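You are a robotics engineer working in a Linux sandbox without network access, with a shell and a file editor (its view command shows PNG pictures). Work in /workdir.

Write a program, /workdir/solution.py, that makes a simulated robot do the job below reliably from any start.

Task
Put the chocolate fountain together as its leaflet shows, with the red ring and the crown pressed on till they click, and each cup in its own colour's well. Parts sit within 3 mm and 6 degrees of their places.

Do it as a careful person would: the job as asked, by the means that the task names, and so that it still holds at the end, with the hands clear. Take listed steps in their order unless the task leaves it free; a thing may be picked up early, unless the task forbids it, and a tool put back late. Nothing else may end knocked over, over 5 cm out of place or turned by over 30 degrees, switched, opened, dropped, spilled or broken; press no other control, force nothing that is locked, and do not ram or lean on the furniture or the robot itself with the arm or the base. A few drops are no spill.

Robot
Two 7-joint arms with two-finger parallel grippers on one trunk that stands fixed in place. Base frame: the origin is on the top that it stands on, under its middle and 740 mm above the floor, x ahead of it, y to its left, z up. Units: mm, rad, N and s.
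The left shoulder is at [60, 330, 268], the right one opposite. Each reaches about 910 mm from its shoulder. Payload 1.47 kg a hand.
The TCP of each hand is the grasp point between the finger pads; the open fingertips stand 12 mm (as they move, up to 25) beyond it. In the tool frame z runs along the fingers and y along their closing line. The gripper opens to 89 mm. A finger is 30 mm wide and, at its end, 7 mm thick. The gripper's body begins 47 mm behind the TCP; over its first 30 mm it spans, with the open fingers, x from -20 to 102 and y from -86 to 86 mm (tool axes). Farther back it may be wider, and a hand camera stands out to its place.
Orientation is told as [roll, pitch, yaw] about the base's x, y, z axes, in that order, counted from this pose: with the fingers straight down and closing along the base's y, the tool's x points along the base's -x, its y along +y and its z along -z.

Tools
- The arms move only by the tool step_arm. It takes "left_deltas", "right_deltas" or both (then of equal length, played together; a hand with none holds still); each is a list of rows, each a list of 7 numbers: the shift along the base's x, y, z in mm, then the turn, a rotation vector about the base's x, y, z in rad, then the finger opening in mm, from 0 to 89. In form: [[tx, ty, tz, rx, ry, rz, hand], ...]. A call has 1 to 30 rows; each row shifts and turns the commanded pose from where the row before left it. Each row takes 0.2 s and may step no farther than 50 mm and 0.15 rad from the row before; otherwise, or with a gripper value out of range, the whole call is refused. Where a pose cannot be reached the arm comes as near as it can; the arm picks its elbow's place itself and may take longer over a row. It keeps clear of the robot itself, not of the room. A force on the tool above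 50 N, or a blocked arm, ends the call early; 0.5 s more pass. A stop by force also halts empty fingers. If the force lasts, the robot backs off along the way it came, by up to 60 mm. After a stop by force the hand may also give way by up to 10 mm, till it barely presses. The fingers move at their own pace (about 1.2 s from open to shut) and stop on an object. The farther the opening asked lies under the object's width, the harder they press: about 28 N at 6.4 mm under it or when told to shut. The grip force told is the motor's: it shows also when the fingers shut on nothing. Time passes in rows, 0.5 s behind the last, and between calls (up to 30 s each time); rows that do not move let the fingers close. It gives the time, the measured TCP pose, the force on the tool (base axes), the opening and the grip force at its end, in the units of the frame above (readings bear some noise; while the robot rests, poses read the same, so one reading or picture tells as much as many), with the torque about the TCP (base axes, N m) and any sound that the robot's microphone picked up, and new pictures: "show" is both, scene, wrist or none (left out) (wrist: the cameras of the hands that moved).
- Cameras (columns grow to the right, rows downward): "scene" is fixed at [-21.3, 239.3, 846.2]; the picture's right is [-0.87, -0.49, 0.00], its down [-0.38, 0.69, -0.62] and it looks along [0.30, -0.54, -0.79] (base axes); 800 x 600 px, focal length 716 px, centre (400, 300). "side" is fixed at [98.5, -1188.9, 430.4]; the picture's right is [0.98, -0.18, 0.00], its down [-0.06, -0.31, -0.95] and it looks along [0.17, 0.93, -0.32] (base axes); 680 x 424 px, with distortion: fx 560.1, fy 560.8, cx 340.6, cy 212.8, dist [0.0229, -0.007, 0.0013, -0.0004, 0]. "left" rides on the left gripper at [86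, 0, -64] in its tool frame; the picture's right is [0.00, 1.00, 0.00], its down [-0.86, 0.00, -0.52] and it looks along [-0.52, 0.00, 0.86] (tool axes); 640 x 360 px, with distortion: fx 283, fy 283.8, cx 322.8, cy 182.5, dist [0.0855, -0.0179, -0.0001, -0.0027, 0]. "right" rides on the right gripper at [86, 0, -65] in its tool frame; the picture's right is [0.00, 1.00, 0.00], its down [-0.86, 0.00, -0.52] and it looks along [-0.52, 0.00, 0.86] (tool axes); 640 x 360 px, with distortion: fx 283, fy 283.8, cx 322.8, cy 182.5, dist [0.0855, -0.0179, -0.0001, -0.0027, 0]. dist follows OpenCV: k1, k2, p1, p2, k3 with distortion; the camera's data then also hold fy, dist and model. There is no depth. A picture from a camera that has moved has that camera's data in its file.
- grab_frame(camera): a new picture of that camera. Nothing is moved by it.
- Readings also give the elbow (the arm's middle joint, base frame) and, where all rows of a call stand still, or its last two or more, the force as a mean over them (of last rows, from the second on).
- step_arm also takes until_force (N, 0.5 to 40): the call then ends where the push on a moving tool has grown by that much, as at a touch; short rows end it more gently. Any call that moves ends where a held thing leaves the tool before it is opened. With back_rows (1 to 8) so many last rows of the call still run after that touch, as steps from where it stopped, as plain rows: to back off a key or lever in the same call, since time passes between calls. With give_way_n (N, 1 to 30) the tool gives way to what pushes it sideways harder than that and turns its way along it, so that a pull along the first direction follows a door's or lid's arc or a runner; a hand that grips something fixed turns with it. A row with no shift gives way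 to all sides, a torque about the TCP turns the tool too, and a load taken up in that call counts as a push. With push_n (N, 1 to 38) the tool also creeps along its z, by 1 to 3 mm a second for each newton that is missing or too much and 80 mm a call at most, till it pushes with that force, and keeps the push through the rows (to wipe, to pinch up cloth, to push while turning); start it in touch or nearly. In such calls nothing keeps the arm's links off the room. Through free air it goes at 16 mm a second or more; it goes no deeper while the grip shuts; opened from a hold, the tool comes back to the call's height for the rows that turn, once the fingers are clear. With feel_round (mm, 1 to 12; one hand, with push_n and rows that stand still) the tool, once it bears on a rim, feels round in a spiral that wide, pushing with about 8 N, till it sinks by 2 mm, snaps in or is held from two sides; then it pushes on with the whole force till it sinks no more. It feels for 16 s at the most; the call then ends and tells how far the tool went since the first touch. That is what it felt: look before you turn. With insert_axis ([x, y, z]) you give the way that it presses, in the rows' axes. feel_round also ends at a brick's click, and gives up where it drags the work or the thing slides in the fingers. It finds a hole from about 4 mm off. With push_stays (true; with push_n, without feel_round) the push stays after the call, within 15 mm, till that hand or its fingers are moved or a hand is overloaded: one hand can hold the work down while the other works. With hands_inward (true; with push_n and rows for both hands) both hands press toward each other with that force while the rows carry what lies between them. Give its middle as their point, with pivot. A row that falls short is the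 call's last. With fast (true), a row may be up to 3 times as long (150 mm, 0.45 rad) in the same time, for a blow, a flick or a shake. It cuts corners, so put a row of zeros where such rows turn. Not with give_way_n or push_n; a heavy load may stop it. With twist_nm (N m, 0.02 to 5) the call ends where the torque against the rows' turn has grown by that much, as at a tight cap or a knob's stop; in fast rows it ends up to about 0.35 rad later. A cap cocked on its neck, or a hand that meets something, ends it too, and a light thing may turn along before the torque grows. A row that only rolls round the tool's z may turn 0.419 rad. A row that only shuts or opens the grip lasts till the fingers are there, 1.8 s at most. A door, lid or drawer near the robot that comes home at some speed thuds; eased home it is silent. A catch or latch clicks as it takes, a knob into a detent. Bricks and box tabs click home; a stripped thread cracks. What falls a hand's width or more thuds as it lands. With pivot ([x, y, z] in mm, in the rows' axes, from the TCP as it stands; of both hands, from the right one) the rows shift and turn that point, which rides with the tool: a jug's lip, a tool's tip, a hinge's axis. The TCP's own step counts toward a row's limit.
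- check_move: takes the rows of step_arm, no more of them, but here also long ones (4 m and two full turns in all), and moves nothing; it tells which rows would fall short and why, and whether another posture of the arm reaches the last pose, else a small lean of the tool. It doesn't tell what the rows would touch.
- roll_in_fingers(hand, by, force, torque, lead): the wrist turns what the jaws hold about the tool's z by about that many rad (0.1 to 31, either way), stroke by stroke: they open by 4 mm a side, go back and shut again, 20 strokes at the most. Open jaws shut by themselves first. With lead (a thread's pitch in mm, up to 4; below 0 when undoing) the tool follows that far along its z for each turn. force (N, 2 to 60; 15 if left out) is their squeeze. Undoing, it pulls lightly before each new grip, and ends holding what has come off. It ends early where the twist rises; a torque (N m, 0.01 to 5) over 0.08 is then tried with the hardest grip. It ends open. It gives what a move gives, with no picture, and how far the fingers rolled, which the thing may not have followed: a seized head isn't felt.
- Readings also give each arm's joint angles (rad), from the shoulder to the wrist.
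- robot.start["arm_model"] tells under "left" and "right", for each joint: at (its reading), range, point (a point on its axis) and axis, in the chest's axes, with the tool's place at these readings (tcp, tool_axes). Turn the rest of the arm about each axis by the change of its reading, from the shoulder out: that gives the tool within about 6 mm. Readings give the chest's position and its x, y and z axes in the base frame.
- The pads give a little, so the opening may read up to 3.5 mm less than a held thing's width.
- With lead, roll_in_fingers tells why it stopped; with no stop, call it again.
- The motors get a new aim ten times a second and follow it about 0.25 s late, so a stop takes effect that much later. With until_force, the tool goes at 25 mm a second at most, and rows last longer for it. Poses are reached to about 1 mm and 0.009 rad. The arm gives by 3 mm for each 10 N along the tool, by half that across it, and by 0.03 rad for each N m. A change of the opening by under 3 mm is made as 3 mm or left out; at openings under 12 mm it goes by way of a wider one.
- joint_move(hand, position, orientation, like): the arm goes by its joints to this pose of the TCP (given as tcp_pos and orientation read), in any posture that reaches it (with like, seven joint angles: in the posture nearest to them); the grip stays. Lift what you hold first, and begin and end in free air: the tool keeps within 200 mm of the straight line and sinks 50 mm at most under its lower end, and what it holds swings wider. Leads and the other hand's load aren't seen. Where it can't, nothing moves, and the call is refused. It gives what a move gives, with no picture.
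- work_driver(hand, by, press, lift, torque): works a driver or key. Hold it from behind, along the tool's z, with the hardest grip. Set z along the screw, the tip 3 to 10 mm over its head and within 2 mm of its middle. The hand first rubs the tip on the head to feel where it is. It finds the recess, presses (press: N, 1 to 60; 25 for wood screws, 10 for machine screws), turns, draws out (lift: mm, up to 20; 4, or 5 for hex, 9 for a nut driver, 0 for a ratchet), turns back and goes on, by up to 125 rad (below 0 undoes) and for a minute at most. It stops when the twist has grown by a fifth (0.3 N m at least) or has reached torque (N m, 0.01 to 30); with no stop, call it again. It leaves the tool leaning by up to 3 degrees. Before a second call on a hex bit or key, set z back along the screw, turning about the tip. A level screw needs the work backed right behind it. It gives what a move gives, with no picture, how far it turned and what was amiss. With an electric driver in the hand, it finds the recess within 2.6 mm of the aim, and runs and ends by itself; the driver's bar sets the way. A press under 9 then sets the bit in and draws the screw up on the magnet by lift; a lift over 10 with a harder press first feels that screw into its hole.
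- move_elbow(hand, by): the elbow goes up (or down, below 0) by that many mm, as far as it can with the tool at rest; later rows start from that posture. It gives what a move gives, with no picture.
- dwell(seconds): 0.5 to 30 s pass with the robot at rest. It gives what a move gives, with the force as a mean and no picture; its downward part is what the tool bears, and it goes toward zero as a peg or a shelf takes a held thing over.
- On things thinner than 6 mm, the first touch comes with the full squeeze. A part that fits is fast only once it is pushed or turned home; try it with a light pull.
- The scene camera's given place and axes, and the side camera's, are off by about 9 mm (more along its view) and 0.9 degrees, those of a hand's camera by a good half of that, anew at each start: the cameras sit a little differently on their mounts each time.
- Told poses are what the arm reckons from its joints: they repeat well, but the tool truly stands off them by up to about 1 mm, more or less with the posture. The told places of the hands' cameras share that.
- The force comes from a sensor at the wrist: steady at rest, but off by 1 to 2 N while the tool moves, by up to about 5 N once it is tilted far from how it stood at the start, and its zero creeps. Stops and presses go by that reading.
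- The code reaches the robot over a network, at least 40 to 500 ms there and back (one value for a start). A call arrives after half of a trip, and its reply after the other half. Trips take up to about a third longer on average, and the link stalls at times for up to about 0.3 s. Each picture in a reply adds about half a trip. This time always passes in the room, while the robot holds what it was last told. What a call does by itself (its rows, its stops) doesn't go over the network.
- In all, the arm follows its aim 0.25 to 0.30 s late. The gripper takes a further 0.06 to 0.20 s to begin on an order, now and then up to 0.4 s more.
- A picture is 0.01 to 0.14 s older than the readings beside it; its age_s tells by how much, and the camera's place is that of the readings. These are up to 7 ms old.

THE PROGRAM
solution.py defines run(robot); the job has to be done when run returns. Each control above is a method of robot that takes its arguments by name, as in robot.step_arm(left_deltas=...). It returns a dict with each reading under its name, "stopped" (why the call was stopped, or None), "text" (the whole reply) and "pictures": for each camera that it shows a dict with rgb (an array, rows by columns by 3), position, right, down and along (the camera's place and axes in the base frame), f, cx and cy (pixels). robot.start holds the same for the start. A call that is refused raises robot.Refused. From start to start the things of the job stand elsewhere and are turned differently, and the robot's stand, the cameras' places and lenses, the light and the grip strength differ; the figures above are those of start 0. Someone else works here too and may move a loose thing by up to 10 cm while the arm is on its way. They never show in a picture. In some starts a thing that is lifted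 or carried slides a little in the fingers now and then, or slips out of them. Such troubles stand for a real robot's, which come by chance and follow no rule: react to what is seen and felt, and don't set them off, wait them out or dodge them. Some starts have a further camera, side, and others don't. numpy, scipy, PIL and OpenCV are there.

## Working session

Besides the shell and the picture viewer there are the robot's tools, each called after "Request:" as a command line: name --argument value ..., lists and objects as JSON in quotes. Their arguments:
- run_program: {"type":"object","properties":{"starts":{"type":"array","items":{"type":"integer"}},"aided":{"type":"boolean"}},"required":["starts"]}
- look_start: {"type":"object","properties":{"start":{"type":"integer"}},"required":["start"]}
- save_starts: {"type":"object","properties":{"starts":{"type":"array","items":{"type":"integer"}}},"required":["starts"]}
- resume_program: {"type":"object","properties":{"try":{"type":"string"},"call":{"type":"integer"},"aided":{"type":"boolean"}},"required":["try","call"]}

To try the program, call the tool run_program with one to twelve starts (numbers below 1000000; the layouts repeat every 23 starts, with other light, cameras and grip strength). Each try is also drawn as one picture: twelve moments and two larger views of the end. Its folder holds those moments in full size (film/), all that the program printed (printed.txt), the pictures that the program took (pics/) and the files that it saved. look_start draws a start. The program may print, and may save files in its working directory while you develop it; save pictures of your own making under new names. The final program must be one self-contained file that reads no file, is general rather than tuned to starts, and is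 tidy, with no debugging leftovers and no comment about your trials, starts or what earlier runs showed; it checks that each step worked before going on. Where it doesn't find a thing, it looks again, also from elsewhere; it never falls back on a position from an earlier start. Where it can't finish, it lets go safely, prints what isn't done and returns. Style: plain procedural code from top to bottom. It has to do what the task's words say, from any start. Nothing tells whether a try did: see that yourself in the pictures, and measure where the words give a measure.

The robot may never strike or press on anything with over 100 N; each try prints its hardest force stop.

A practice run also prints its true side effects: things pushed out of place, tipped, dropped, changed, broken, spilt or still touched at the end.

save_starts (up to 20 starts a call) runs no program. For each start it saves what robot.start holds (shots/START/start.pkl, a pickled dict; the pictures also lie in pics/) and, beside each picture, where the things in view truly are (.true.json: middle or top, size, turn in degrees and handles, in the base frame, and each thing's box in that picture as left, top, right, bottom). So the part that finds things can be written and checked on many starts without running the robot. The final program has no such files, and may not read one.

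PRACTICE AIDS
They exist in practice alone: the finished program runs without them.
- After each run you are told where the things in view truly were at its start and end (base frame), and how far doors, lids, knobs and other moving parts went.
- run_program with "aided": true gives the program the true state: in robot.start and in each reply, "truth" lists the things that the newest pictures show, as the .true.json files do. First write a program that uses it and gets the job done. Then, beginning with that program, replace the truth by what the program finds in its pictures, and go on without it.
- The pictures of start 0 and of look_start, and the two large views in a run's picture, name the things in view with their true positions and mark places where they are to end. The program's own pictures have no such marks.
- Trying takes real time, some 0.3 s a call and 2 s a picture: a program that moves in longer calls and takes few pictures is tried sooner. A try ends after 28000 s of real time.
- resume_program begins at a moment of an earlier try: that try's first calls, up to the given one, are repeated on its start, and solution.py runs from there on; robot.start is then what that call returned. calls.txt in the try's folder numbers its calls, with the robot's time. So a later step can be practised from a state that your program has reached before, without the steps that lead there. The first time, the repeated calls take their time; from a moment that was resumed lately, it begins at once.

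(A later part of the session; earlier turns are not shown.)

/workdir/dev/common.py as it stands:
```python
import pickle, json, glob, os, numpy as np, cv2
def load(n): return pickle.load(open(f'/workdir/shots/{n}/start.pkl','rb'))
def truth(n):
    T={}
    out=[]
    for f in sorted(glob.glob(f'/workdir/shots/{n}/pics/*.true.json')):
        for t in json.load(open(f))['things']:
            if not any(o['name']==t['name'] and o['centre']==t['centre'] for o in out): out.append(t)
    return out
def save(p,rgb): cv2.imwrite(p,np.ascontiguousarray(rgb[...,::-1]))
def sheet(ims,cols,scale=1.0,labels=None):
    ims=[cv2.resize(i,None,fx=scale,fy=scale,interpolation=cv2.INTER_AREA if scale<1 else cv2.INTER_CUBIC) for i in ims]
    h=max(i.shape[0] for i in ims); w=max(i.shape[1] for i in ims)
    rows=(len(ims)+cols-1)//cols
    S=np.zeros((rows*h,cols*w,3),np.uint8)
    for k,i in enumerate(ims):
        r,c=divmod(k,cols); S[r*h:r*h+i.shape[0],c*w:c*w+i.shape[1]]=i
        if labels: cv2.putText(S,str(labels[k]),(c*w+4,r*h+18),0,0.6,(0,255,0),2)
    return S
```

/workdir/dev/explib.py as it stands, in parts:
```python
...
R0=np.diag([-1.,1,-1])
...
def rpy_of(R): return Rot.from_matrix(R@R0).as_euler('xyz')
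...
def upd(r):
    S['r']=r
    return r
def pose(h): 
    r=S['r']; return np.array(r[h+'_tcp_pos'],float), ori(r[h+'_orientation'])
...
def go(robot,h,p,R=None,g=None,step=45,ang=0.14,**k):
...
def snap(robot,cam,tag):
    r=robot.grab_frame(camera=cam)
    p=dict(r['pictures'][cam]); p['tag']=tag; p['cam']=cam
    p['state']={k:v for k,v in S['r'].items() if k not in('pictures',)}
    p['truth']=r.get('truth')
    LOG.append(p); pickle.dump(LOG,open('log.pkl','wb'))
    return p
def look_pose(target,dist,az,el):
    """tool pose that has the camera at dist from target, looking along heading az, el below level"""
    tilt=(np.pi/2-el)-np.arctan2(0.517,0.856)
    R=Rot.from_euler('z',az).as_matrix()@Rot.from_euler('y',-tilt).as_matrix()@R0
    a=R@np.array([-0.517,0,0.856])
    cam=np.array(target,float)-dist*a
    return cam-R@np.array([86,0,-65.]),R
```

View /tmp/b.png

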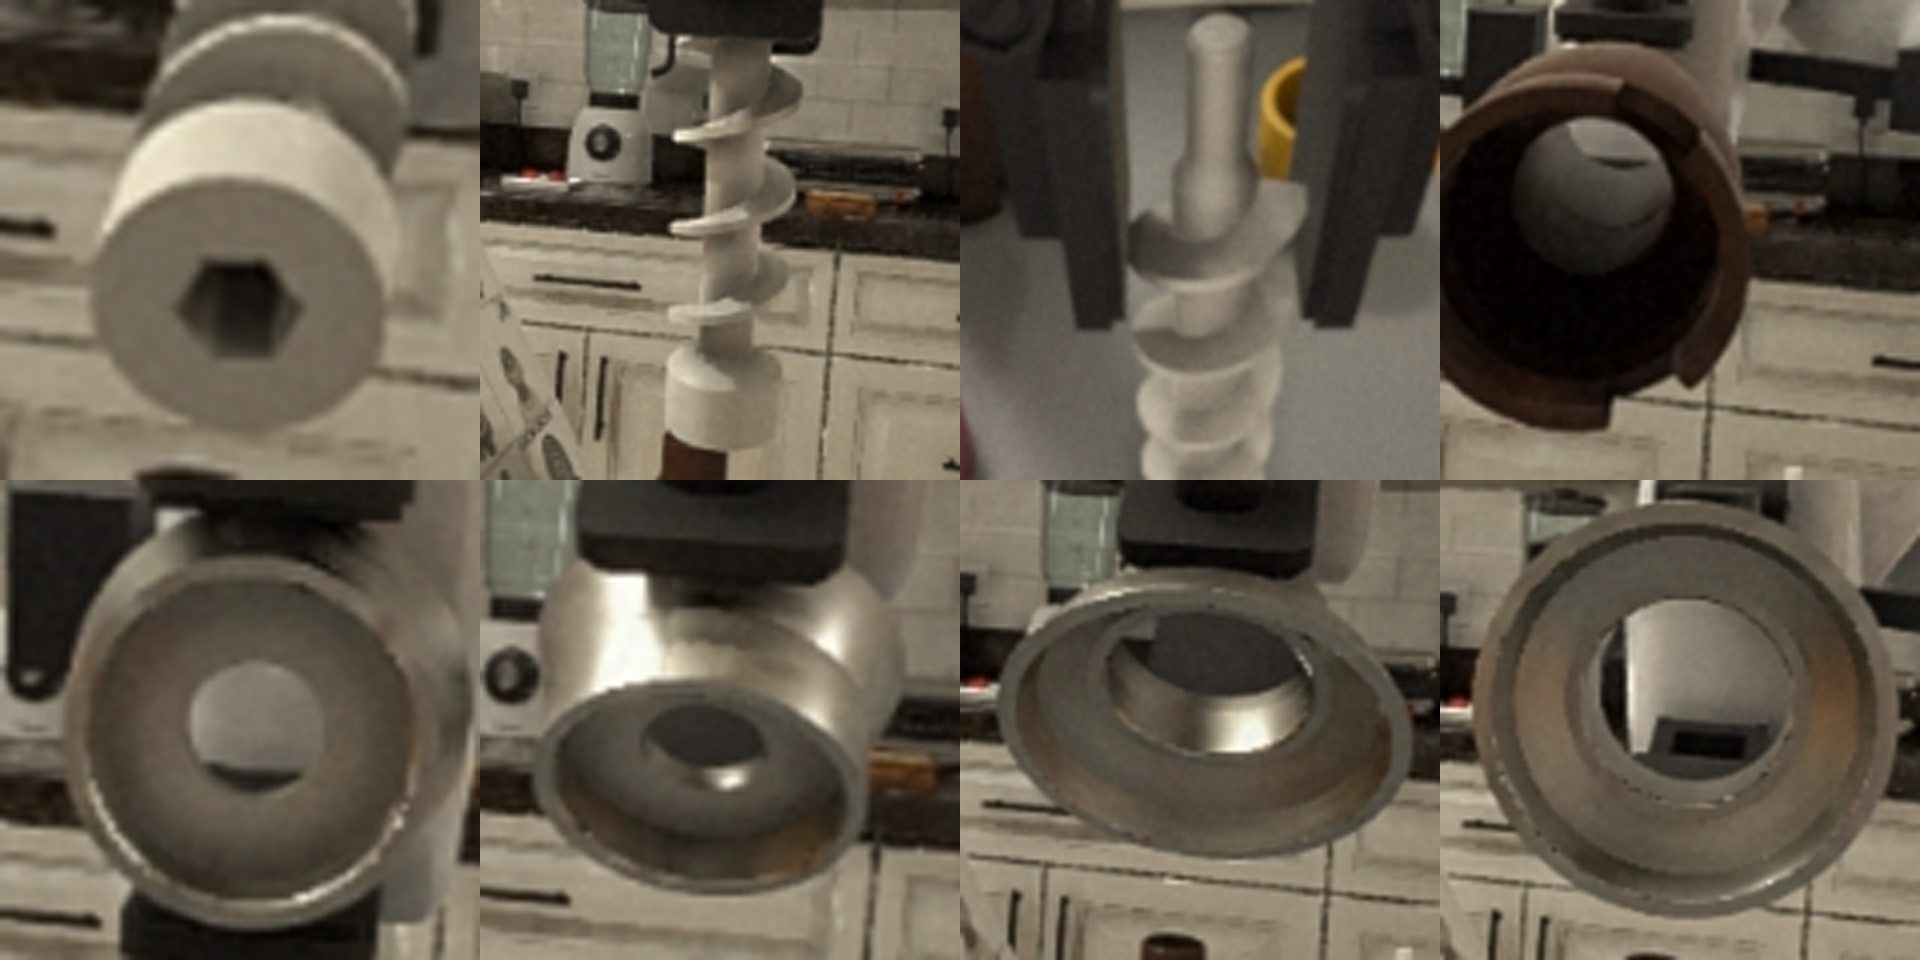

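```bash
cd /workdir
cat > solution.py <<'E'
import sys; sys.path.insert(0,'/workdir/dev')
from explib import *
def Rz(a): return Rot.from_euler('z',np.radians(a)).as_matrix()
def Rx(a): return Rot.from_euler('x',np.radians(a)).as_matrix()
def Ry(a): return Rot.from_euler('y',np.radians(a)).as_matrix()
def chk(robot,h,way,g=60):
    p0,Ra=pose(h); rows=[]
    for p,R in way:
        rows.append([*map(float,np.array(p)-p0),*map(float,Rot.from_matrix(R@Ra.T).as_rotvec()),g]); p0,Ra=np.array(p,float),R
    t=time.time()
    r=robot.check_move(**{h+'_deltas':rows})
    print('CHECK',h,[list(w[0]) for w in way],round(time.time()-t,2)); print('  ',{k:v for k,v in r.items() if k not in('text','truth','pictures')}); print('  ',r['text'])
def run(robot):
    upd(robot.start); d=np.radians
    go(robot,'left',[330,250,380])
    go(robot,'right',[300,-560,300])
    chk(robot,'right',[([300,-560,100],R0),([300,-330,100],R0)])
    chk(robot,'right',[([300,-560,100],R0),([300,-330,100],Rz(90)@R0),([300,-330,100],Rz(180)@R0),([250,-330,40],Rz(180)@R0),([220,-330,40],Rz(180)@R0),([190,-330,40],Rz(180)@R0),([160,-330,40],Rz(180)@R0)])
    chk(robot,'right',[([300,-560,100],R0),([300,-330,100],Rz(-90)@R0),([300,-330,100],Rz(-180)@R0)])
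    chk(robot,'left',[([330,-100,200],R0),([330,-330,100],R0),([200,-330,100],Rz(-90)@R0),([160,-330,40],Rz(-90)@R0)])
    for like in ([0,-0.6,0,2.2,0,1.5,0],[0.8,-0.9,-1,2.4,-0.7,1.4,0],[0,0.1,0,1.2,0,1.1,0]):
        t=time.time()
        try:
            r=upd(robot.joint_move(hand='right',position=[350,-330,300],orientation=[0,0,3.14],like=like))
            print(time.time()-t,r['clock'],r['right_joint angles'],r['right_tcp_pos'],r['right_orientation'],r['right_elbow'],r['stopped'],r['text'][-300:])
        except robot.Refused as e: print('refused',e)
        go(robot,'right',[350,-330,290]); go(robot,'right',[350,-330,200]); go(robot,'right',[350,-330,300])
    for by in (-100,-100,200):
        r=upd(robot.move_elbow(hand='right',by=by)); print(r['clock'],r['right_joint angles'],r['right_elbow'],r['stopped'])
        go(robot,'right',[350,-330,290]); go(robot,'right',[350,-330,200]); go(robot,'right',[350,-330,300])
    try: r=upd(robot.joint_move(hand='right',position=[120,-330,60],orientation=[0,0,3.14]))
    except robot.Refused as e: print('refused',e)
    for k in range(4):
        r=upd(robot.step_arm(right_deltas=[[0,0,0,0,0,0,89]])); print(r['right_tcp_pos'],r['right_orientation'],r['clock'])
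    for k in range(12):
        r=upd(robot.step_arm(right_deltas=[[0.3,0,0,0,0,0,89]])); print(r['right_tcp_pos'],r['right_orientation'],r['clock'])
E
```

```text
(no output)
```

Request:
run_program --starts '[0]' --aided true

```text
start 0: the program ran to its end; ended at 61 s after 47 calls; force stops 0; side effects: none; picture: runs/006_start0/film.png
truly, at the start (base frame, mm): fountain base middle [211.0, -206.0, 44.0], turned -90.0 degrees; fountain bowl middle [190.0, -21.0, 14.0], turned 172.0 degrees; fountain auger middle [283.0, -482.0, 61.0], turned -94.0 degrees; fountain tower middle [410.0, -407.0, 68.0], turned -138.0 degrees; large fountain tier middle [181.0, -434.0, 14.0], turned 150.0 degrees; medium fountain tier middle [360.0, -70.0, 14.0], turned -90.0 degrees; small fountain tier middle [354.0, -169.0, 14.0], turned -92.0 degrees; topping cup middle [300.0, -407.0, 17.0], turned -74.0 degrees; topping cup middle [393.0, -521.0, 17.0], turned 121.0 degrees; topping cup middle [311.0, -346.0, 17.0], turned -93.0 degrees; sealing ring middle [410.0, 27.0, 5.0], turned 5.0 degrees; fountain crown middle [364.0, -271.0, 12.0], turned -80.0 degrees; spinner crank middle [714.0, -100.0, 288.0], turned to 0.0 degrees (shut 0.0, open 360.0); salad oil bottle middle [720.0, 80.0, 259.0], turned 170.0 degrees; lid middle [720.0, 80.0, 354.0], turned 170.0 degrees; fountain leaflet middle [578.0, -330.0, 133.0], turned -88.0 degrees
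truly, at the end (base frame, mm): fountain base middle [211.0, -206.0, 44.0], turned -90.0 degrees; fountain bowl middle [190.0, -21.0, 14.0], turned 172.0 degrees; fountain auger middle [283.0, -482.0, 61.0], turned -94.0 degrees; fountain tower middle [410.0, -407.0, 68.0], turned -138.0 degrees; large fountain tier middle [181.0, -434.0, 14.0], turned 150.0 degrees; medium fountain tier middle [360.0, -70.0, 14.0], turned -90.0 degrees; small fountain tier middle [354.0, -169.0, 14.0], turned -92.0 degrees; topping cup middle [300.0, -407.0, 17.0], turned -74.0 degrees; topping cup middle [393.0, -521.0, 17.0], turned 121.0 degrees; topping cup middle [311.0, -346.0, 17.0], turned -93.0 degrees; sealing ring middle [410.0, 27.0, 5.0], turned 5.0 degrees; fountain crown middle [364.0, -271.0, 12.0], turned -80.0 degrees; fountain leaflet middle [578.0, -330.0, 133.0], turned -88.0 degrees; feeder flower middle [355.0, 222.0, 5.0], turned -56.0 degrees; bee guard middle [412.0, 225.0, 7.0], turned -90.0 degrees; bee guard middle [412.0, 280.0, 7.0], turned -90.0 degrees
truly, parts that move: spinner crank turns from 0 (shut) to 360 (open) degrees: 0 at the start, 0 to 0 on the way, 0 at the end
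300] err [-0.4  0.  -0.2] 0.004 t 25.9 q [1.077, -0.965, -0.689, 2.368, -0.552, 1.604, 0.621] F [-0.2, -0.5, -0.3] w 89.0 0.1
27.4 [1.534, -1.328, -0.766, 2.314, -0.805, 1.93, 0.962] [85.9, -606.0, 374.9] None
go right [ 350 -330  290] err [ 0.   0.1 -0.2] 0.001 t 28.5 q [1.522, -1.337, -0.782, 2.34, -0.817, 1.913, 0.96] F [0.2, -0.3, -0.1] w 89.0 0.1
go right [ 350 -330  200] err [ 0.1 -0.1  0.4] 0.002 t 29.8 q [1.457, -1.473, -0.965, 2.552, -1.0, 1.81, 0.974] F [-0.2, -0.1, 0.0] w 89.0 0.1
go right [ 350 -330  300] err [-0.1 -0.5 -0.1] 0.003 t 31.4 q [1.536, -1.328, -0.766, 2.313, -0.805, 1.932, 0.962] F [-0.2, -0.3, -0.1] w 89.0 0.0
33.0 [1.984, -1.693, -0.628, 2.248, -0.963, 2.349, 1.286] [206.9, -589.0, 274.1] None
go right [ 350 -330  290] err [ 0.2 -0.6 -0.1] 0.005 t 34.0 q [1.969, -1.716, -0.646, 2.276, -0.979, 2.342, 1.279] F [-0.1, -0.4, -0.1] w 89.0 0.0
go right [ 350 -330  200] err [-0.3  0.7 -0.2] 0.005 t 35.2 q [1.698, -1.782, -0.901, 2.52, -1.121, 2.126, 1.136] F [0.0, 0.0, -0.1] w 89.0 0.0
go right [ 350 -330  300] err [-0.1  0.   1. ] 0.004 t 36.9 q [1.752, -1.513, -0.721, 2.279, -0.894, 2.133, 1.122] F [-0.3, -0.5, -0.1] w 89.0 0.0
39.0 [0.581, -0.733, -0.417, 2.396, -0.279, 1.44, 0.305] [-62.1, -436.2, 517.9] None
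go right [ 350 -330  290] err [ 0.1 -0.1  0.1] 0.001 t 40.1 q [0.579, -0.737, -0.424, 2.424, -0.284, 1.412, 0.309] F [0.0, 0.0, -0.3] w 89.0 0.1
go right [ 350 -330  200] err [ 0.4 -0.4 -0.4] 0.002 t 41.5 q [0.543, -0.688, -0.489, 2.655, -0.335, 1.14, 0.304] F [0.0, -0.4, -0.3] w 89.0 0.1
go right [ 350 -330  300] err [ 0.1 -0.1  1.2] 0.005 t 43.0 q [0.567, -0.733, -0.405, 2.396, -0.271, 1.436, 0.298] F [-0.5, -0.3, 0.3] w 89.0 0.1
refused it found no way there; nothing moved
[350.2, -330.2, 300.4] [0.0, 0.002, 3.136] 44.4
[350.2, -330.1, 300.4] [0.0, 0.002, 3.136] 45.4
[350.2, -330.2, 300.4] [0.0, 0.002, 3.136] 46.5
[350.2, -330.1, 300.4] [0.0, 0.002, 3.136] 47.6
[350.7, -329.6, 300.3] [0.0, 0.0, 3.136] 48.7
[350.8, -329.6, 300.4] [0.0, 0.002, 3.136] 49.8
[350.8, -329.7, 300.4] [0.0, 0.002, 3.136] 50.9
[350.8, -329.6, 300.4] [0.0, 0.002, 3.136] 51.9
[351.6, -329.7, 300.3] [0.0, 0.002, 3.136] 53.0
[351.3, -329.6, 300.2] [0.0, 0.002, 3.136] 54.1
[352.1, -329.2, 300.4] [0.0, 0.002, 3.136] 55.1
[352.6, -330.1, 300.4] [0.0, 0.002, 3.136] 56.3
[352.6, -330.0, 300.4] [0.0, 0.002, 3.136] 57.3
[352.6, -330.0, 300.4] [0.0, 0.002, 3.136] 58.4
[353.6, -329.5, 300.3] [0.0, 0.002, 3.136] 59.4
[353.5, -329.5, 300.3] [0.0, 0.002, 3.136] 60.5
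```

```bash
cd /workdir; head -c 9000 runs/006_start0/printed.txt | head -40
```

```text
go left [330 250 380] err [ 1.1 -0.6  1. ] 0.001 t 3.4 q [0.597, -0.654, -0.195, 2.161, -0.117, 1.625, -2.707] F [-0.1, -0.2, 0.0] w 89.0 0.0
go right [ 300 -560  300] err [0.  0.8 0.2] 0.003 t 5.4 q [-1.075, -0.522, 0.25, 2.302, 0.126, 1.349, 2.255] F [-0.4, -0.2, -0.1] w 89.0 0.0
CHECK right [[300, -560, 100], [300, -330, 100]] 0.89
   {'stopped': None, 'every row is in reach': ''}
   every row is in reach
CHECK right [[300, -560, 100], [300, -330, 100], [300, -330, 100], [250, -330, 40], [220, -330, 40], [190, -330, 40], [160, -330, 40]] 1.01
   {'stopped': None, 'right hand would fall short': "row 5, 6, 7 (row 5: the arm would meet the robot's body; short by 28.0 mm and 0.0 rad; no clear posture reaches the last pose from here; it does with the tool turned by [-0.367, 0.367, 0.0] rad about the base axes)"}
   right hand would fall short: row 5, 6, 7 (row 5: the arm would meet the robot's body; short by 28.0 mm and 0.0 rad; no clear posture reaches the last pose from here; it does with the tool turned by [-0.367, 0.367, 0.0] rad about the base axes)
CHECK right [[300, -560, 100], [300, -330, 100], [300, -330, 100]] 0.74
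   {'stopped': None, 'right hand would fall short': "row 2, 3 (row 2: the arm would meet the robot's body; short by 74.0 mm and 0.506 rad; another posture of the arm reaches the last pose)"}
   right hand would fall short: row 2, 3 (row 2: the arm would meet the robot's body; short by 74.0 mm and 0.506 rad; another posture of the arm reaches the last pose)
CHECK left [[330, -100, 200], [330, -330, 100], [200, -330, 100], [160, -330, 40]] 0.79
   {'stopped': None, 'left hand would fall short': 'row 3, 4 (row 3: the arm would meet the other arm; short by 28.0 mm and 0.332 rad; no clear posture reaches the last pose from here)'}
   left hand would fall short: row 3, 4 (row 3: the arm would meet the other arm; short by 28.0 mm and 0.332 rad; no clear posture reaches the last pose from here)
3.6974594593048096 10.7 [-0.161, -0.66, 0.122, 2.407, 0.072, 1.391, -0.077] [350.3, -329.7, 299.5] [0.005, -0.002, -3.14] [-76.2, -302.0, 531.1] None 0.3]
right_wrist_torque: [0.01, 0.02, 0.0]
right_gripper_width: 89.0
right_finger_force: 0.0
right_joint angles: [-0.161, -0.66, 0.122, 2.407, 0.072, 1.391, -0.077]
right_elbow: [-76.2, -302.0, 531.1]
chest position: [-0.0, -0.2, 268.0]
chest axes: [[1.0, 0.0, 0.0], [0.0, 1.0, 0.0], [0.0, 0.0, 1.0]]
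go right [ 350 -330  290] err [-0.4 -0.4  0.5] 0.003 t 11.7 q [-0.161, -0.663, 0.122, 2.435, 0.072, 1.367, -0.077] F [-0.1, -0.4, 0.1] w 89.0 0.1
go right [ 350 -330  200] err [-0.2 -0.3 -0.5] 0.004 t 13.3 q [-0.148, -0.614, 0.134, 2.665, 0.087, 1.089, -0.079] F [0.3, 0.0, 0.0] w 89.0 0.0
go right [ 350 -330  300] err [-0.4  0.6 -0.1] 0.003 t 14.8 q [-0.148, -0.661, 0.11, 2.407, 0.07, 1.393, -0.072] F [-0.1, -0.4, 0.1] w 89.0 0.1
2.1428728103637695 16.9 [0.744, -0.792, -0.52, 2.391, -0.365, 1.475, 0.401] [349.8, -330.8, 299.8] [0.0, 0.002, 3.136] [-51.9, -469.0, 506.0] None t_wrist_torque: [-0.01, -0.09, 0.0]
right_gripper_width: 89.0
right_finger_force: 0.1
right_joint angles: [0.744, -0.792, -0.52, 2.391, -0.365, 1.475, 0.401]
right_elbow: [-51.9, -469.0, 506.0]
chest position: [-0.0, -0.2, 268.0]
chest axes: [[1.0, 0.0001, 0.0], [-0.0001, 1.0, 0.0], [0.0, 0.0, 1.0]]
go right [ 350 -330  290] err [-0.2  0.9 -0.1] 0.0 t 17.9 q [0.737, -0.791, -0.524, 2.421, -0.368, 1.449, 0.403] F [0.1, -0.6, -0.3] w 89.0 0.0
go right [ 350 -330  200] err [0.7 0.2 0.6] 0.004 t 19.2 q [0.723, -0.757, -0.634, 2.641, -0.454, 1.192, 0.417] F [-0.3, -0.9, -0.2] w 89.0 0.1
go right [ 350 -330  300] err [-0.4 -0.6 -0.2] 0.005 t 20.7 q [0.742, -0.792, -0.518, 2.393, -0.365, 1.475, 0.401] F [0.1, -0.5, -0.2] w 89.0 0.0
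1.2538957595825195 22.1 [1.077, -0.96, -0.689, 2.365, -0.55, 1.604, 0.618] [349.9, -330.3, 300.0] [0.0, 0.0, 3.136] [-13.8, -537.1, 469.1] None ight_wrist_torque: [0.05, 0.01, 0.0]
right_gripper_width: 89.0
right_finger_force: 0.0
right_joint angles: [1.077, -0.96, -0.689, 2.365, -0.55, 1.604, 0.618]
right_elbow: [-13.8, -537.1, 469.1]
```

```bash
cd /workdir/dev; python3 -c "
from common import *
from scipy.spatial.transform import Rotation as Rot
np.set_printoptions(precision=3,suppress=True)
for n in (0,7):
  for h in ('left','right'):
    m=load(n)['arm_model'][h]
    P=np.array(m['point']+[m['tcp']]); A=np.vstack([m['axis'],m['tool_axes']])
    for j in range(6,-1,-1):
        R=Rot.from_rotvec(-A[j]/np.linalg.norm(A[j])*m['at'][j]).as_matrix()
        P[j+1:]=(P[j+1:]-P[j])@R.T+P[j]; A[j+1:]=A[j+1:]@R.T
    print(h,P.round(1).tolist(),A.round(3).tolist(),np.array(m['at'])-load(n)[h+'_joint angles'],np.array(m['tcp'])+load(n)['chest position']-load(n)[h+'_tcp_pos'])
"
```

```text
left [[60.0, 330.0, 0.0], [60.0, 330.0, 0.0], [60.0, 330.0, 293.1], [112.5, 330.1, 293.0], [35.0, 330.0, 635.5], [35.0, 330.0, 635.5], [-41.0, 330.0, 732.5], [-41.0, 330.0, 882.3]] [[0.0, 0.0, -1.0], [-0.0, 1.0, 0.0], [-0.0, -0.0, -1.0], [0.0, 1.0, 0.0], [0.0, 0.0, -1.0], [0.0, 1.0, 0.0], [0.0, 0.0, -1.0], [-1.0, 0.0, -0.0], [-0.0, -1.0, -0.0], [-0.0, -0.0, 1.0]] [ 0.001 -0.001  0.001  0.    -0.001  0.001 -0.   ] [ 0.1 -0.1  0.1]
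right [[60.0, -330.0, 0.0], [60.0, -330.0, 0.0], [60.0, -330.0, 293.0], [112.5, -330.0, 293.1], [35.0, -330.0, 635.6], [35.0, -330.0, 635.6], [-41.0, -330.0, 732.6], [-41.0, -330.0, 882.4]] [[0.0, 0.0, 1.0], [-0.0, 1.0, 0.0], [-0.0, -0.0, 1.0], [0.0, 1.0, -0.0], [-0.0, 0.0, 1.0], [0.0, 1.0, -0.0], [0.0, 0.0, 1.0], [-1.0, 0.0, 0.0], [-0.0, -1.0, 0.0], [0.0, 0.0, 1.0]] [ 0.001  0.     0.001 -0.001 -0.     0.001 -0.   ] [ 0.  -0.   0.2]
left [[60.0, 330.0, 0.0], [60.0, 330.0, 0.0], [59.9, 330.0, 293.1], [112.5, 330.0, 293.0], [34.9, 330.0, 635.5], [34.9, 330.0, 635.5], [-41.1, 330.0, 732.5], [-41.1, 330.0, 882.3]] [[0.0, 0.0, -1.0], [0.0, 1.0, 0.0], [0.0, 0.0, -1.0], [0.0, 1.0, -0.0], [0.0, -0.0, -1.0], [0.0, 1.0, -0.0], [0.0, 0.0, -1.0], [-1.0, 0.0, -0.0], [-0.0, -1.0, -0.0], [-0.0, -0.0, 1.0]] [ 0.001  0.    -0.001 -0.001 -0.     0.     0.001] [ 0.3 -0.1  0. ]
right [[60.0, -330.0, 0.0], [60.0, -330.0, 0.0], [60.0, -330.0, 293.0], [112.5, -330.1, 293.0], [34.9, -330.0, 635.5], [34.9, -330.0, 635.5], [-41.1, -330.1, 732.6], [-41.2, -330.1, 882.4]] [[0.0, 0.0, 1.0], [0.0, 1.0, 0.0], [-0.0, -0.0, 1.0], [0.0, 1.0, 0.0], [-0.0, -0.0, 1.0], [0.0, 1.0, 0.0], [-0.0, -0.0, 1.0], [-1.0, 0.0, -0.0], [-0.0, -1.0, -0.0], [-0.0, -0.0, 1.0]] [-0.    -0.     0.001  0.001  0.001  0.     0.001] [ 0.3 -0.4 -0.1]
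```

```bash
cd /workdir/dev; cat > kin.py <<'E'
import numpy as np
SHOULDER={'left':np.array([60.,330,268]),'right':np.array([60.,-330,268])}
SIGN={'left':np.array([-1,1,-1,1,-1,1,-1.]),'right':np.ones(7)}
LO=np.array([-3.054,-2.024,-3.054,-0.052,-3.054,-1.658,-3.054]); HI=np.array([3.054,2.059,3.054,3.159,3.054,3.106,3.054])
UPPER=np.array([52.5,0,293.]); FORE=np.array([-77.5,0,342.5]); HAND=np.array([-76,0,246.8])
def rot(axis,a):
    a=np.asarray(a,float); c,s=np.cos(a),np.sin(a); R=np.zeros(a.shape+(3,3)); i,j=(axis+1)%3,(axis+2)%3
    R[...,axis,axis]=1; R[...,i,i]=R[...,j,j]=c; R[...,i,j]=-s; R[...,j,i]=s
    return R
def fk(hand,q):
    """origins (...,8,3) and axes (...,8,3,3): foot, links 1..6, tool"""
    q=np.asarray(q,float)*SIGN[hand]
    R=[rot(2,0*q[...,0])]
    for j in range(7): R.append(R[-1]@rot(1 if j%2 else 2,q[...,j]+(np.pi if j==6 else 0)))
    s=SHOULDER[hand]+0*q[...,:3]; e=s+R[3]@UPPER; w=e+R[4]@FORE; t=w+R[6]@HAND
    return np.stack([s,s,s,s,e,w,w,t],-2),np.stack(R,-3)
def ik(hand,p,R,n=41):
    q7=np.linspace(-2.95,2.95,n)
    R6=R@rot(2,-q7-np.pi)
    d=np.einsum('nji,nj->ni',R6,SHOULDER[hand]-p)+HAND
    lu,lf=np.linalg.norm(UPPER),np.linalg.norm(FORE)
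    with np.errstate(invalid='ignore'):
        q4=np.arccos(((d*d).sum(1)-lu*lu-lf*lf)/(2*lu*lf))+np.arctan2(52.5,293)+np.arctan2(77.5,342.5)
        u=-FORE-rot(1,-q4)@UPPER
        a=np.arcsin(-d[:,1]/u[:,0])
    out=[]
    for q5 in (a,np.pi-a):
        q6=np.arctan2(u[:,0]*np.cos(q5),u[:,2])-np.arctan2(d[:,0],d[:,2])
        R3=R6@rot(1,-q6)@rot(2,-q5)@rot(1,-q4)
        for f in (1,-1):
            out.append(np.stack([np.arctan2(f*R3[:,1,2],f*R3[:,0,2]),f*np.arccos(R3[:,2,2].clip(-1,1)),np.arctan2(f*R3[:,2,1],-f*R3[:,2,0]),q4,q5,q6,q7],1))
    q=np.concatenate(out)
    q=(q+np.pi-0.05)%(2*np.pi)-np.pi+0.05
    q=q*SIGN[hand]
    return q[((q>LO+0.03)&(q<HI-0.02)).all(1)]
def project(pic,P):
    v=np.asarray(P,float)-pic['position']; z=v@pic['along']; x=v@pic['right']/z; y=v@pic['down']/z
    k1,k2,p1,p2,k3=pic.get('dist',np.zeros(5)); r=x*x+y*y; k=1+k1*r+k2*r*r
    return np.stack([pic['cx']+pic['f']*(x*k+2*p1*x*y+p2*(r+2*x*x)),pic['cy']+pic.get('fy',pic['f'])*(y*k+p1*(r+2*y*y)+2*p2*x*y)],-1),z
E
cat > ../solution.py <<'E'
import sys; sys.path.insert(0,'/workdir/dev')
from explib import *
from kin import *
def jm(robot,h,q):
    o,R=fk(h,q)
    try:
        r=upd(robot.joint_move(hand=h,position=o[7].tolist(),orientation=rpy_of(R[7]).tolist(),like=list(map(float,q))))
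        print(np.round(q,2),r[h+'_joint angles'],r['stopped'])
    except robot.Refused as e: print('refused',e)
def run(robot):
    upd(robot.start); d=np.radians
    go(robot,'left',[330,200,380])
    p,R=look_pose([150,-330,330],520,d(-100),0)
    go(robot,'left',p,R)
    for q in ([0,-0.3,0,2.0,0,1.44,0],[0,-0.3,0,2.0,0,1.44,1.57],[1.3,-0.9,0,2.4,0,1.64,0],[-1.57,-0.3,0,2.0,0,1.44,0],[-2.9,-0.6,0,2.3,0,1.44,0],[-1.57,0.2,0,2.2,0,0.74,0]):
        jm(robot,'right',np.array(q))
        for c in ('left','scene','side'): snap(robot,c,'arm')
E
python3 -c "
from common import *; from kin import *; from explib import ori
s=load(7)
for h in ('left','right'):
    q=np.array(s[h+'_joint angles']); o,R=fk(h,q); print(o[7],s[h+'_tcp_pos'],o[4],s[h+'_elbow'],R[7].round(3).tolist())
    Q=ik(h,o[7],R[7]); o2,R2=fk(h,Q); print(len(Q),abs(o2[:,7]-o[7]).max(),abs(R2[:,7]-R[7]).max(),abs(Q-q).max(1).min())
"
```

```text
[389.17230585 -35.85534753 324.76789881] [388.9, -36.2, 324.9] [104.39555198 282.12085427 558.41672192] [103.9, 282.1, 558.1] [[-1.0, 0.0, 0.001], [0.0, 1.0, 0.001], [-0.001, 0.001, -1.0]]Traceback (most recent call last):
  File "<string>", line 6, in <module>
    Q=ik(h,o[7],R[7]); o2,R2=fk(h,Q); print(len(Q),abs(o2[:,7]-o[7]).max(),abs(R2[:,7]-R[7]).max(),abs(Q-q).max(1).min())
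  File "/workdir/dev/kin.py", line 20, in ik
    d=np.einsum('nji,nj->ni',R6,SHOULDER[hand]-p)+HAND
      ~~~~~~~~~^^^^^^^^^^^^^^^^^^^^^^^^^^^^^^^^^^
    return c_einsum(*operands, **kwargs)
ValueError: einstein sum subscripts string contains too many subscripts for operand 1
```

Request:
run_program --starts '[1]' --aided true

```text
start 1: the program ran to its end; ended at 32 s after 26 calls; force stops 0; side effects: none; picture: runs/007_start1/film.png
truly, at the start (base frame, mm): fountain base middle [258.0, -75.0, 44.0], turned -176.0 degrees; fountain bowl middle [92.0, 149.0, 14.0], turned -100.0 degrees; fountain auger middle [368.0, -330.0, 61.0], turned -73.0 degrees; fountain tower middle [454.0, -269.0, 68.0], turned -15.0 degrees; large fountain tier middle [237.0, -283.0, 14.0], turned 55.0 degrees; medium fountain tier middle [434.0, 120.0, 14.0], turned -38.0 degrees; small fountain tier middle [432.0, -24.0, 14.0], turned -118.0 degrees; topping cup middle [449.0, -345.0, 17.0], turned 127.0 degrees; topping cup middle [493.0, -181.0, 17.0], turned -114.0 degrees; topping cup middle [407.0, -191.0, 17.0], turned -2.0 degrees; sealing ring middle [555.0, 141.0, 5.0], turned 100.0 degrees; fountain crown middle [455.0, -115.0, 12.0], turned -90.0 degrees; spinner crank middle [764.0, 50.0, 288.0], turned to 0.0 degrees (shut 0.0, open 360.0); fountain leaflet middle [637.0, -171.0, 133.0], turned -91.0 degrees; salad oil bottle middle [770.0, 230.0, 259.0], turned 170.0 degrees; lid middle [770.0, 230.0, 354.0], turned 170.0 degrees
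truly, at the end (base frame, mm): fountain base middle [258.0, -75.0, 44.0], turned -176.0 degrees; fountain bowl middle [92.0, 149.0, 14.0], turned -100.0 degrees; fountain auger middle [368.0, -330.0, 61.0], turned -73.0 degrees; fountain tower middle [454.0, -269.0, 68.0], turned -15.0 degrees; large fountain tier middle [237.0, -283.0, 14.0], turned 55.0 degrees; medium fountain tier middle [434.0, 120.0, 14.0], turned -38.0 degrees; small fountain tier middle [432.0, -24.0, 14.0], turned -118.0 degrees; topping cup middle [449.0, -345.0, 17.0], turned 127.0 degrees; topping cup middle [493.0, -181.0, 17.0], turned -114.0 degrees; topping cup middle [407.0, -191.0, 17.0], turned -2.0 degrees; sealing ring middle [555.0, 141.0, 5.0], turned 100.0 degrees; fountain crown middle [455.0, -115.0, 12.0], turned -90.0 degrees
truly, parts that move: spinner crank turns from 0 (shut) to 360 (open) degrees: 0 at the start, 0 to 0 on the way, 0 at the end
go left [330 200 380] err [-0.1  0.3  0.1] 0.002 t 2.7 q [0.332, -0.583, 0.077, 2.129, 0.042, 1.595, -2.742] F [-0.2, 0.0, 0.1] w 88.8 0.0
go left [222.9  83.5 370. ] err [7.2 6.6 1.6] 0.124 t 7.0 q [2.079, -2.012, -0.691, 2.709, -0.929, 1.346, -3.061] F [0.0, 0.1, 0.1] w 88.8 0.2
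[ 0.   -0.3   0.    2.    0.    1.44  0.  ] [-0.014, -0.302, 0.014, 2.002, 0.002, 1.438, 0.0] None
[ 0.   -0.3   0.    2.    0.    1.44  1.57] [-0.023, -0.298, 0.021, 2.0, 0.002, 1.442, 1.567] None
[ 1.3  -0.9   0.    2.4   0.    1.64  0.  ] [1.26, -0.906, 0.023, 2.402, 0.017, 1.639, -0.024] None
[-1.57 -0.3   0.    2.    0.    1.44  0.  ] [-1.524, -0.3, -0.04, 1.998, -0.012, 1.442, 0.01] None
[-2.9  -0.6   0.    2.3   0.    1.44  0.  ] [-2.81, -0.602, -0.066, 2.302, -0.038, 1.438, 0.04] None
[-1.57  0.2   0.    2.2   0.    0.74  0.  ] [-1.62, 0.204, 0.051, 2.196, -0.014, 0.745, 0.014] None
```

```bash
cd /workdir/dev; sed -i "s/'nji,nj->ni',R6,SHOULDER/'nji,j->ni',R6,SHOULDER/" kin.py; cat > armmodel.py <<'E'
# link, end a, end b, radius
ARM=[(0,(0,0,-260),(0,0,-60),48),
(1,(0,0,-60),(0,0,0),50),(1,(0,-5,0),(0,45,0),50),
(2,(0,70,0),(0,70,60),42),(2,(0,70,60),(0,0,170),42),
(3,(0,0,170),(0,0,220),45),(3,(0,0,220),(52,-20,293),45),
(4,(0,-20,0),(0,60,0),45),(4,(0,60,0),(-60,30,60),38),(4,(-60,30,60),(-77,0,130),40),(4,(-77,0,130),(-77,0,200),42),
(5,(0,0,-140),(0,0,-90),42),(5,(0,0,-90),(0,50,-20),30),(5,(0,50,-20),(0,50,0),36),
(6,(0,-20,0),(0,40,0),40),(6,(0,0,0),(-76,0,0),38),(6,(-76,0,-10),(-76,0,70),40),
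(7,(0,0,-170),(0,0,-130),38),(7,(0,-20,-130),(0,-25,-75),28),(7,(0,20,-130),(0,25,-75),28),(7,(86,0,-68),(35,0,-125),16),(7,(-40,0,-115),(-40,0,-100),18)]
E
cat > ov.py <<'E'
from common import *; from kin import *; from armmodel import ARM
def overlay(pic,h,q,sc=2):
    im=cv2.resize(pic['rgb'],None,fx=sc,fy=sc,interpolation=cv2.INTER_CUBIC); o,R=fk(h,q)
    cols=[(255,0,0),(0,200,0),(0,0,255),(255,160,0),(255,0,255),(0,200,200),(255,255,0),(255,60,60)]
    for l in range(8):
        m=np.zeros(im.shape[:2],np.uint8)
        for k,a,b,r in ARM:
            if k!=l: continue
            P=o[k]+np.linspace(a,b,25)@R[k].T
            u=np.random.default_rng(0).normal(size=(300,3)); u/=np.linalg.norm(u,axis=1)[:,None]
            uv,z=project(pic,(P[[0,-1]][:,None]+u*r).reshape(-1,3))
            if z.min()>30 and abs(uv).max()<3000: cv2.fillConvexPoly(m,cv2.convexHull((uv*sc).astype(np.int32)),255)
        cv2.drawContours(im,cv2.findContours(m,0,1)[0],-1,cols[l],1)
    return im
if __name__=='__main__':
    L=pickle.load(open('../runs/007_start1/log.pkl','rb'))
    ims=[overlay(l,'right',l['state']['right_joint angles'],1.5)[::-1,::-1] for l in L if l['cam']=='left']
    save('/tmp/a.png',sheet(ims,2))
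E
python3 ov.py; python3 -c "
from common import *; from kin import *; from explib import ori
s=load(7)
for h in ('left','right'):
    q=np.array(s[h+'_joint angles']); o,R=fk(h,q)
    Q=ik(h,o[7],R[7]); o2,R2=fk(h,Q); print(len(Q),abs(o2[:,7]-o[7]).max(),abs(R2[:,7]-R[7]).max(),abs(Q-q).max(1).min())
"
```

```text
36 4.618527782440651e-13 2.3127116541288295e-15 1.13984674624548
45 3.410605131648481e-13 1.1488206219656405e-15 0.12296337207903885
```

View /tmp/a.png

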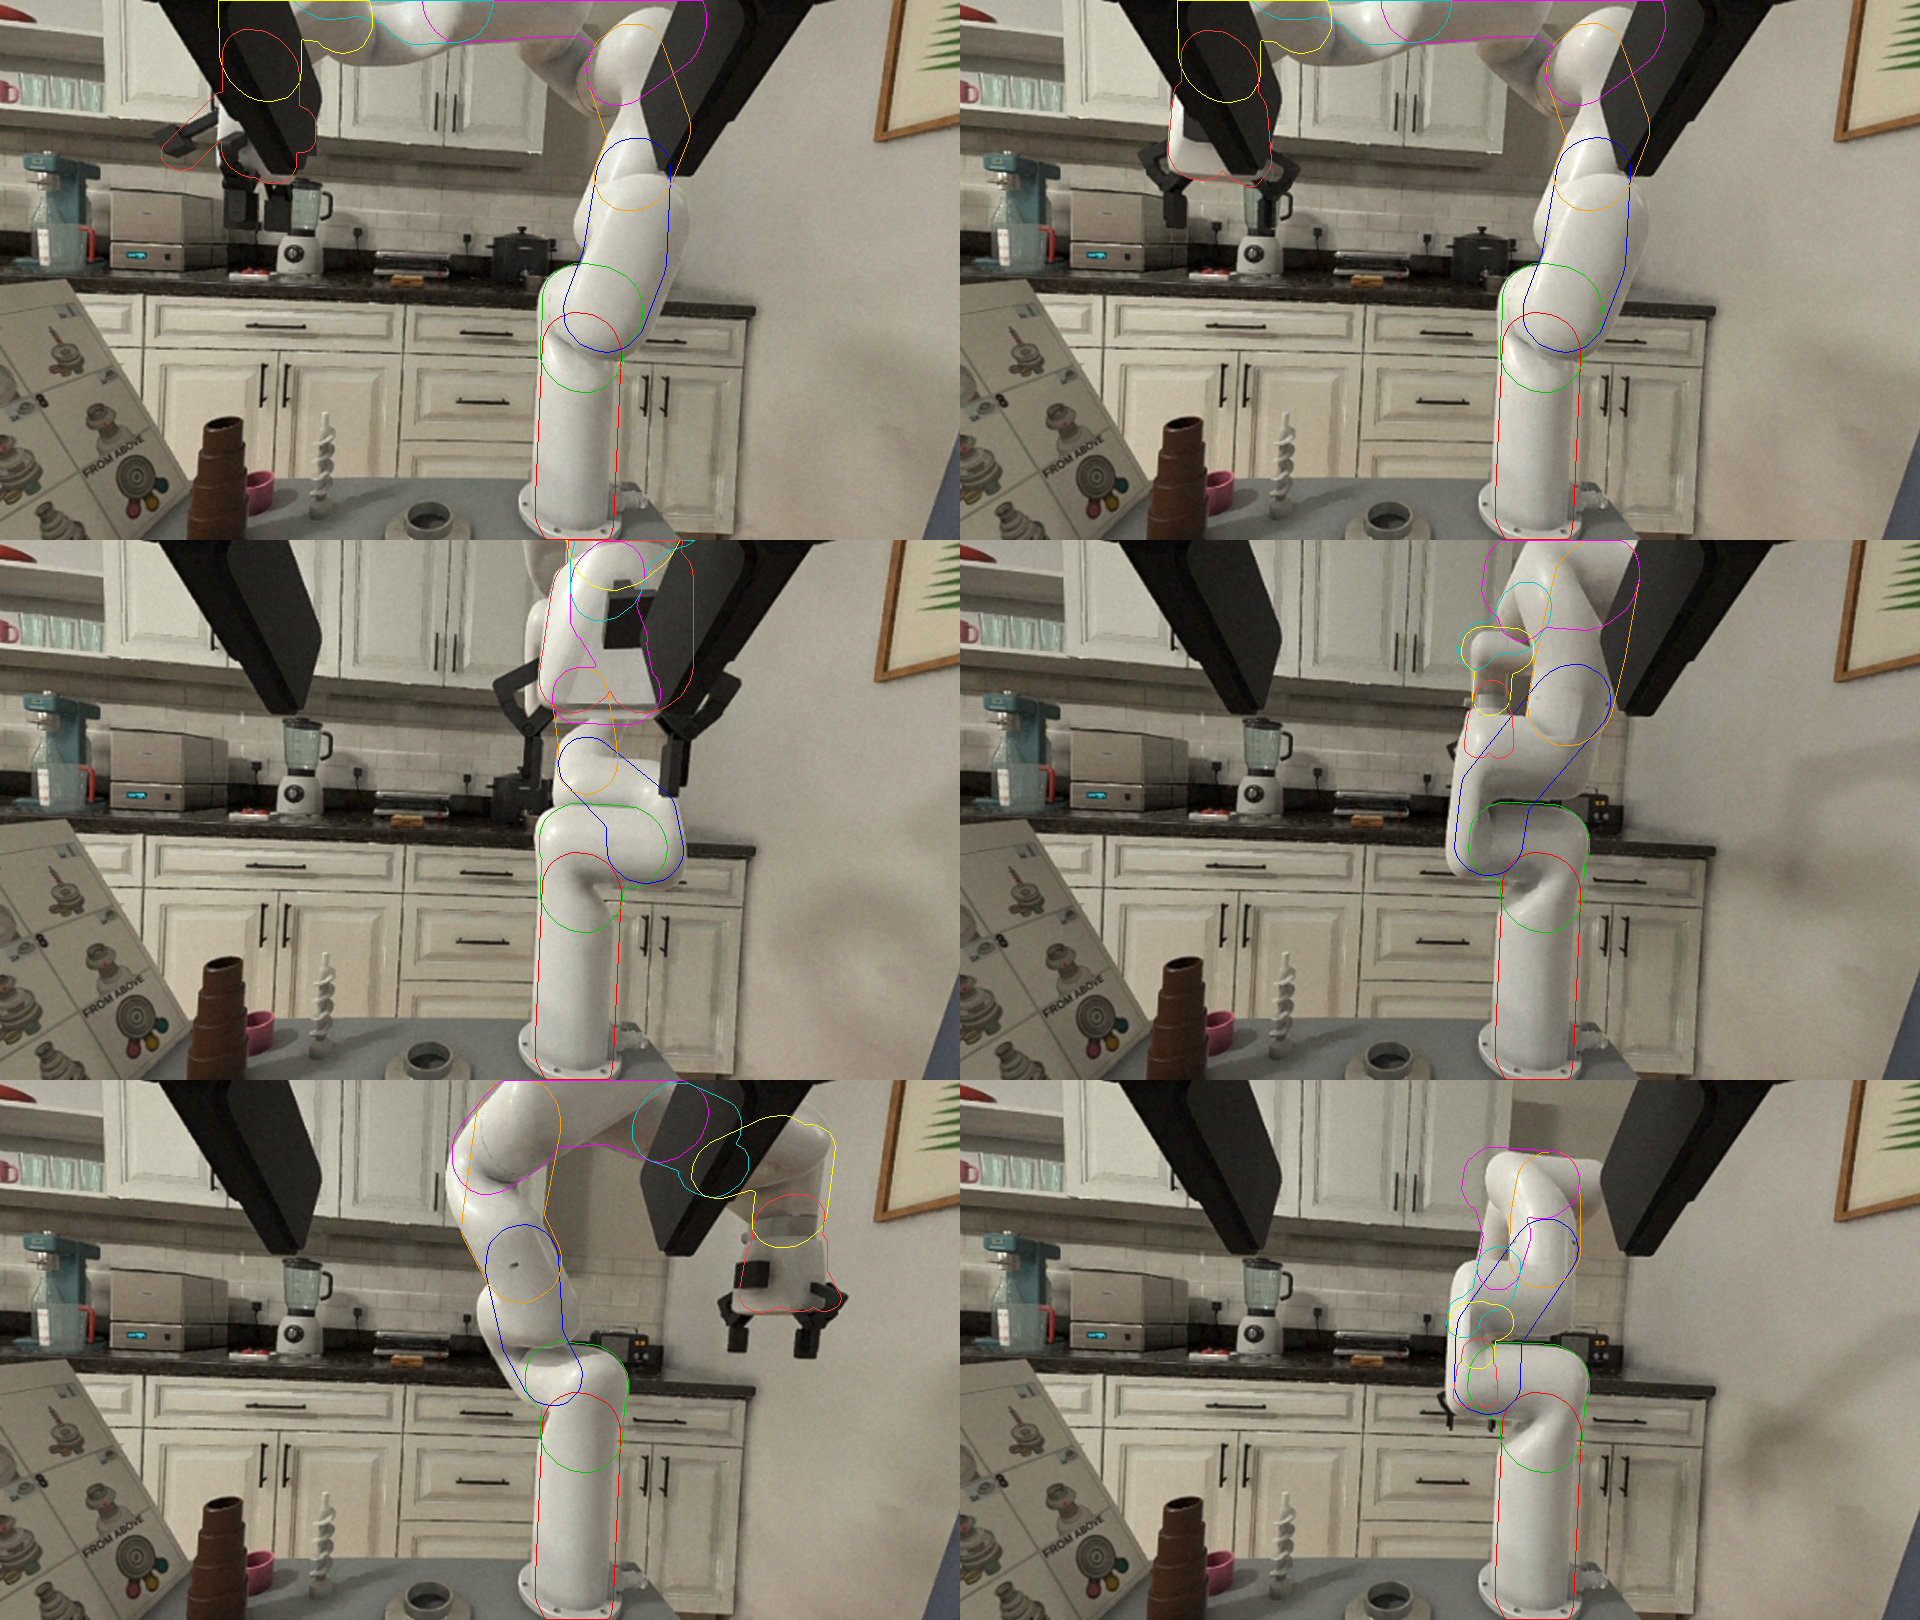

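```bash
cd /workdir/dev; cat > armmodel.py <<'E'
# link, end a, end b, radius
ARM=[(0,(0,0,-260),(0,0,-60),48),
(1,(0,0,-60),(0,0,0),50),(1,(0,-5,0),(0,45,0),50),
(2,(0,70,0),(0,70,100),42),(2,(0,60,105),(0,0,110),48),(2,(0,0,110),(0,0,170),48),
(3,(0,0,170),(0,0,200),46),(3,(0,0,200),(52,5,293),42),
(4,(0,5,0),(0,-60,0),43),(4,(0,-60,0),(-70,-50,70),36),(4,(-70,-50,70),(-77,0,90),40),(4,(-77,0,90),(-77,0,170),42),
(5,(0,0,-170),(0,0,-130),42),(5,(0,0,-130),(0,50,-50),32),(5,(0,50,-50),(0,50,0),32),
(6,(0,-20,0),(0,40,0),36),(6,(0,0,0),(-76,0,0),36),(6,(-76,0,-10),(-76,0,70),40),
(7,(0,0,-170),(0,0,-130),38),(7,(0,-20,-130),(0,-25,-75),28),(7,(0,20,-130),(0,25,-75),28),(7,(86,0,-68),(35,0,-125),16),(7,(-40,0,-115),(-40,0,-100),18)]
E
python3 -c "
from ov import *
L=pickle.load(open('../runs/007_start1/log.pkl','rb'))
ims=[overlay(l,'right',l['state']['right_joint angles'],2)[0:520,150:780] for l in L if l['cam']=='scene']
s=load(1); ims[1]=overlay(s['pictures']['scene'],'left',s['left_joint angles'],2)[30:550,800:1430]
save('/tmp/a.png',sheet(ims,3))
"
```

```text
(no output)
```

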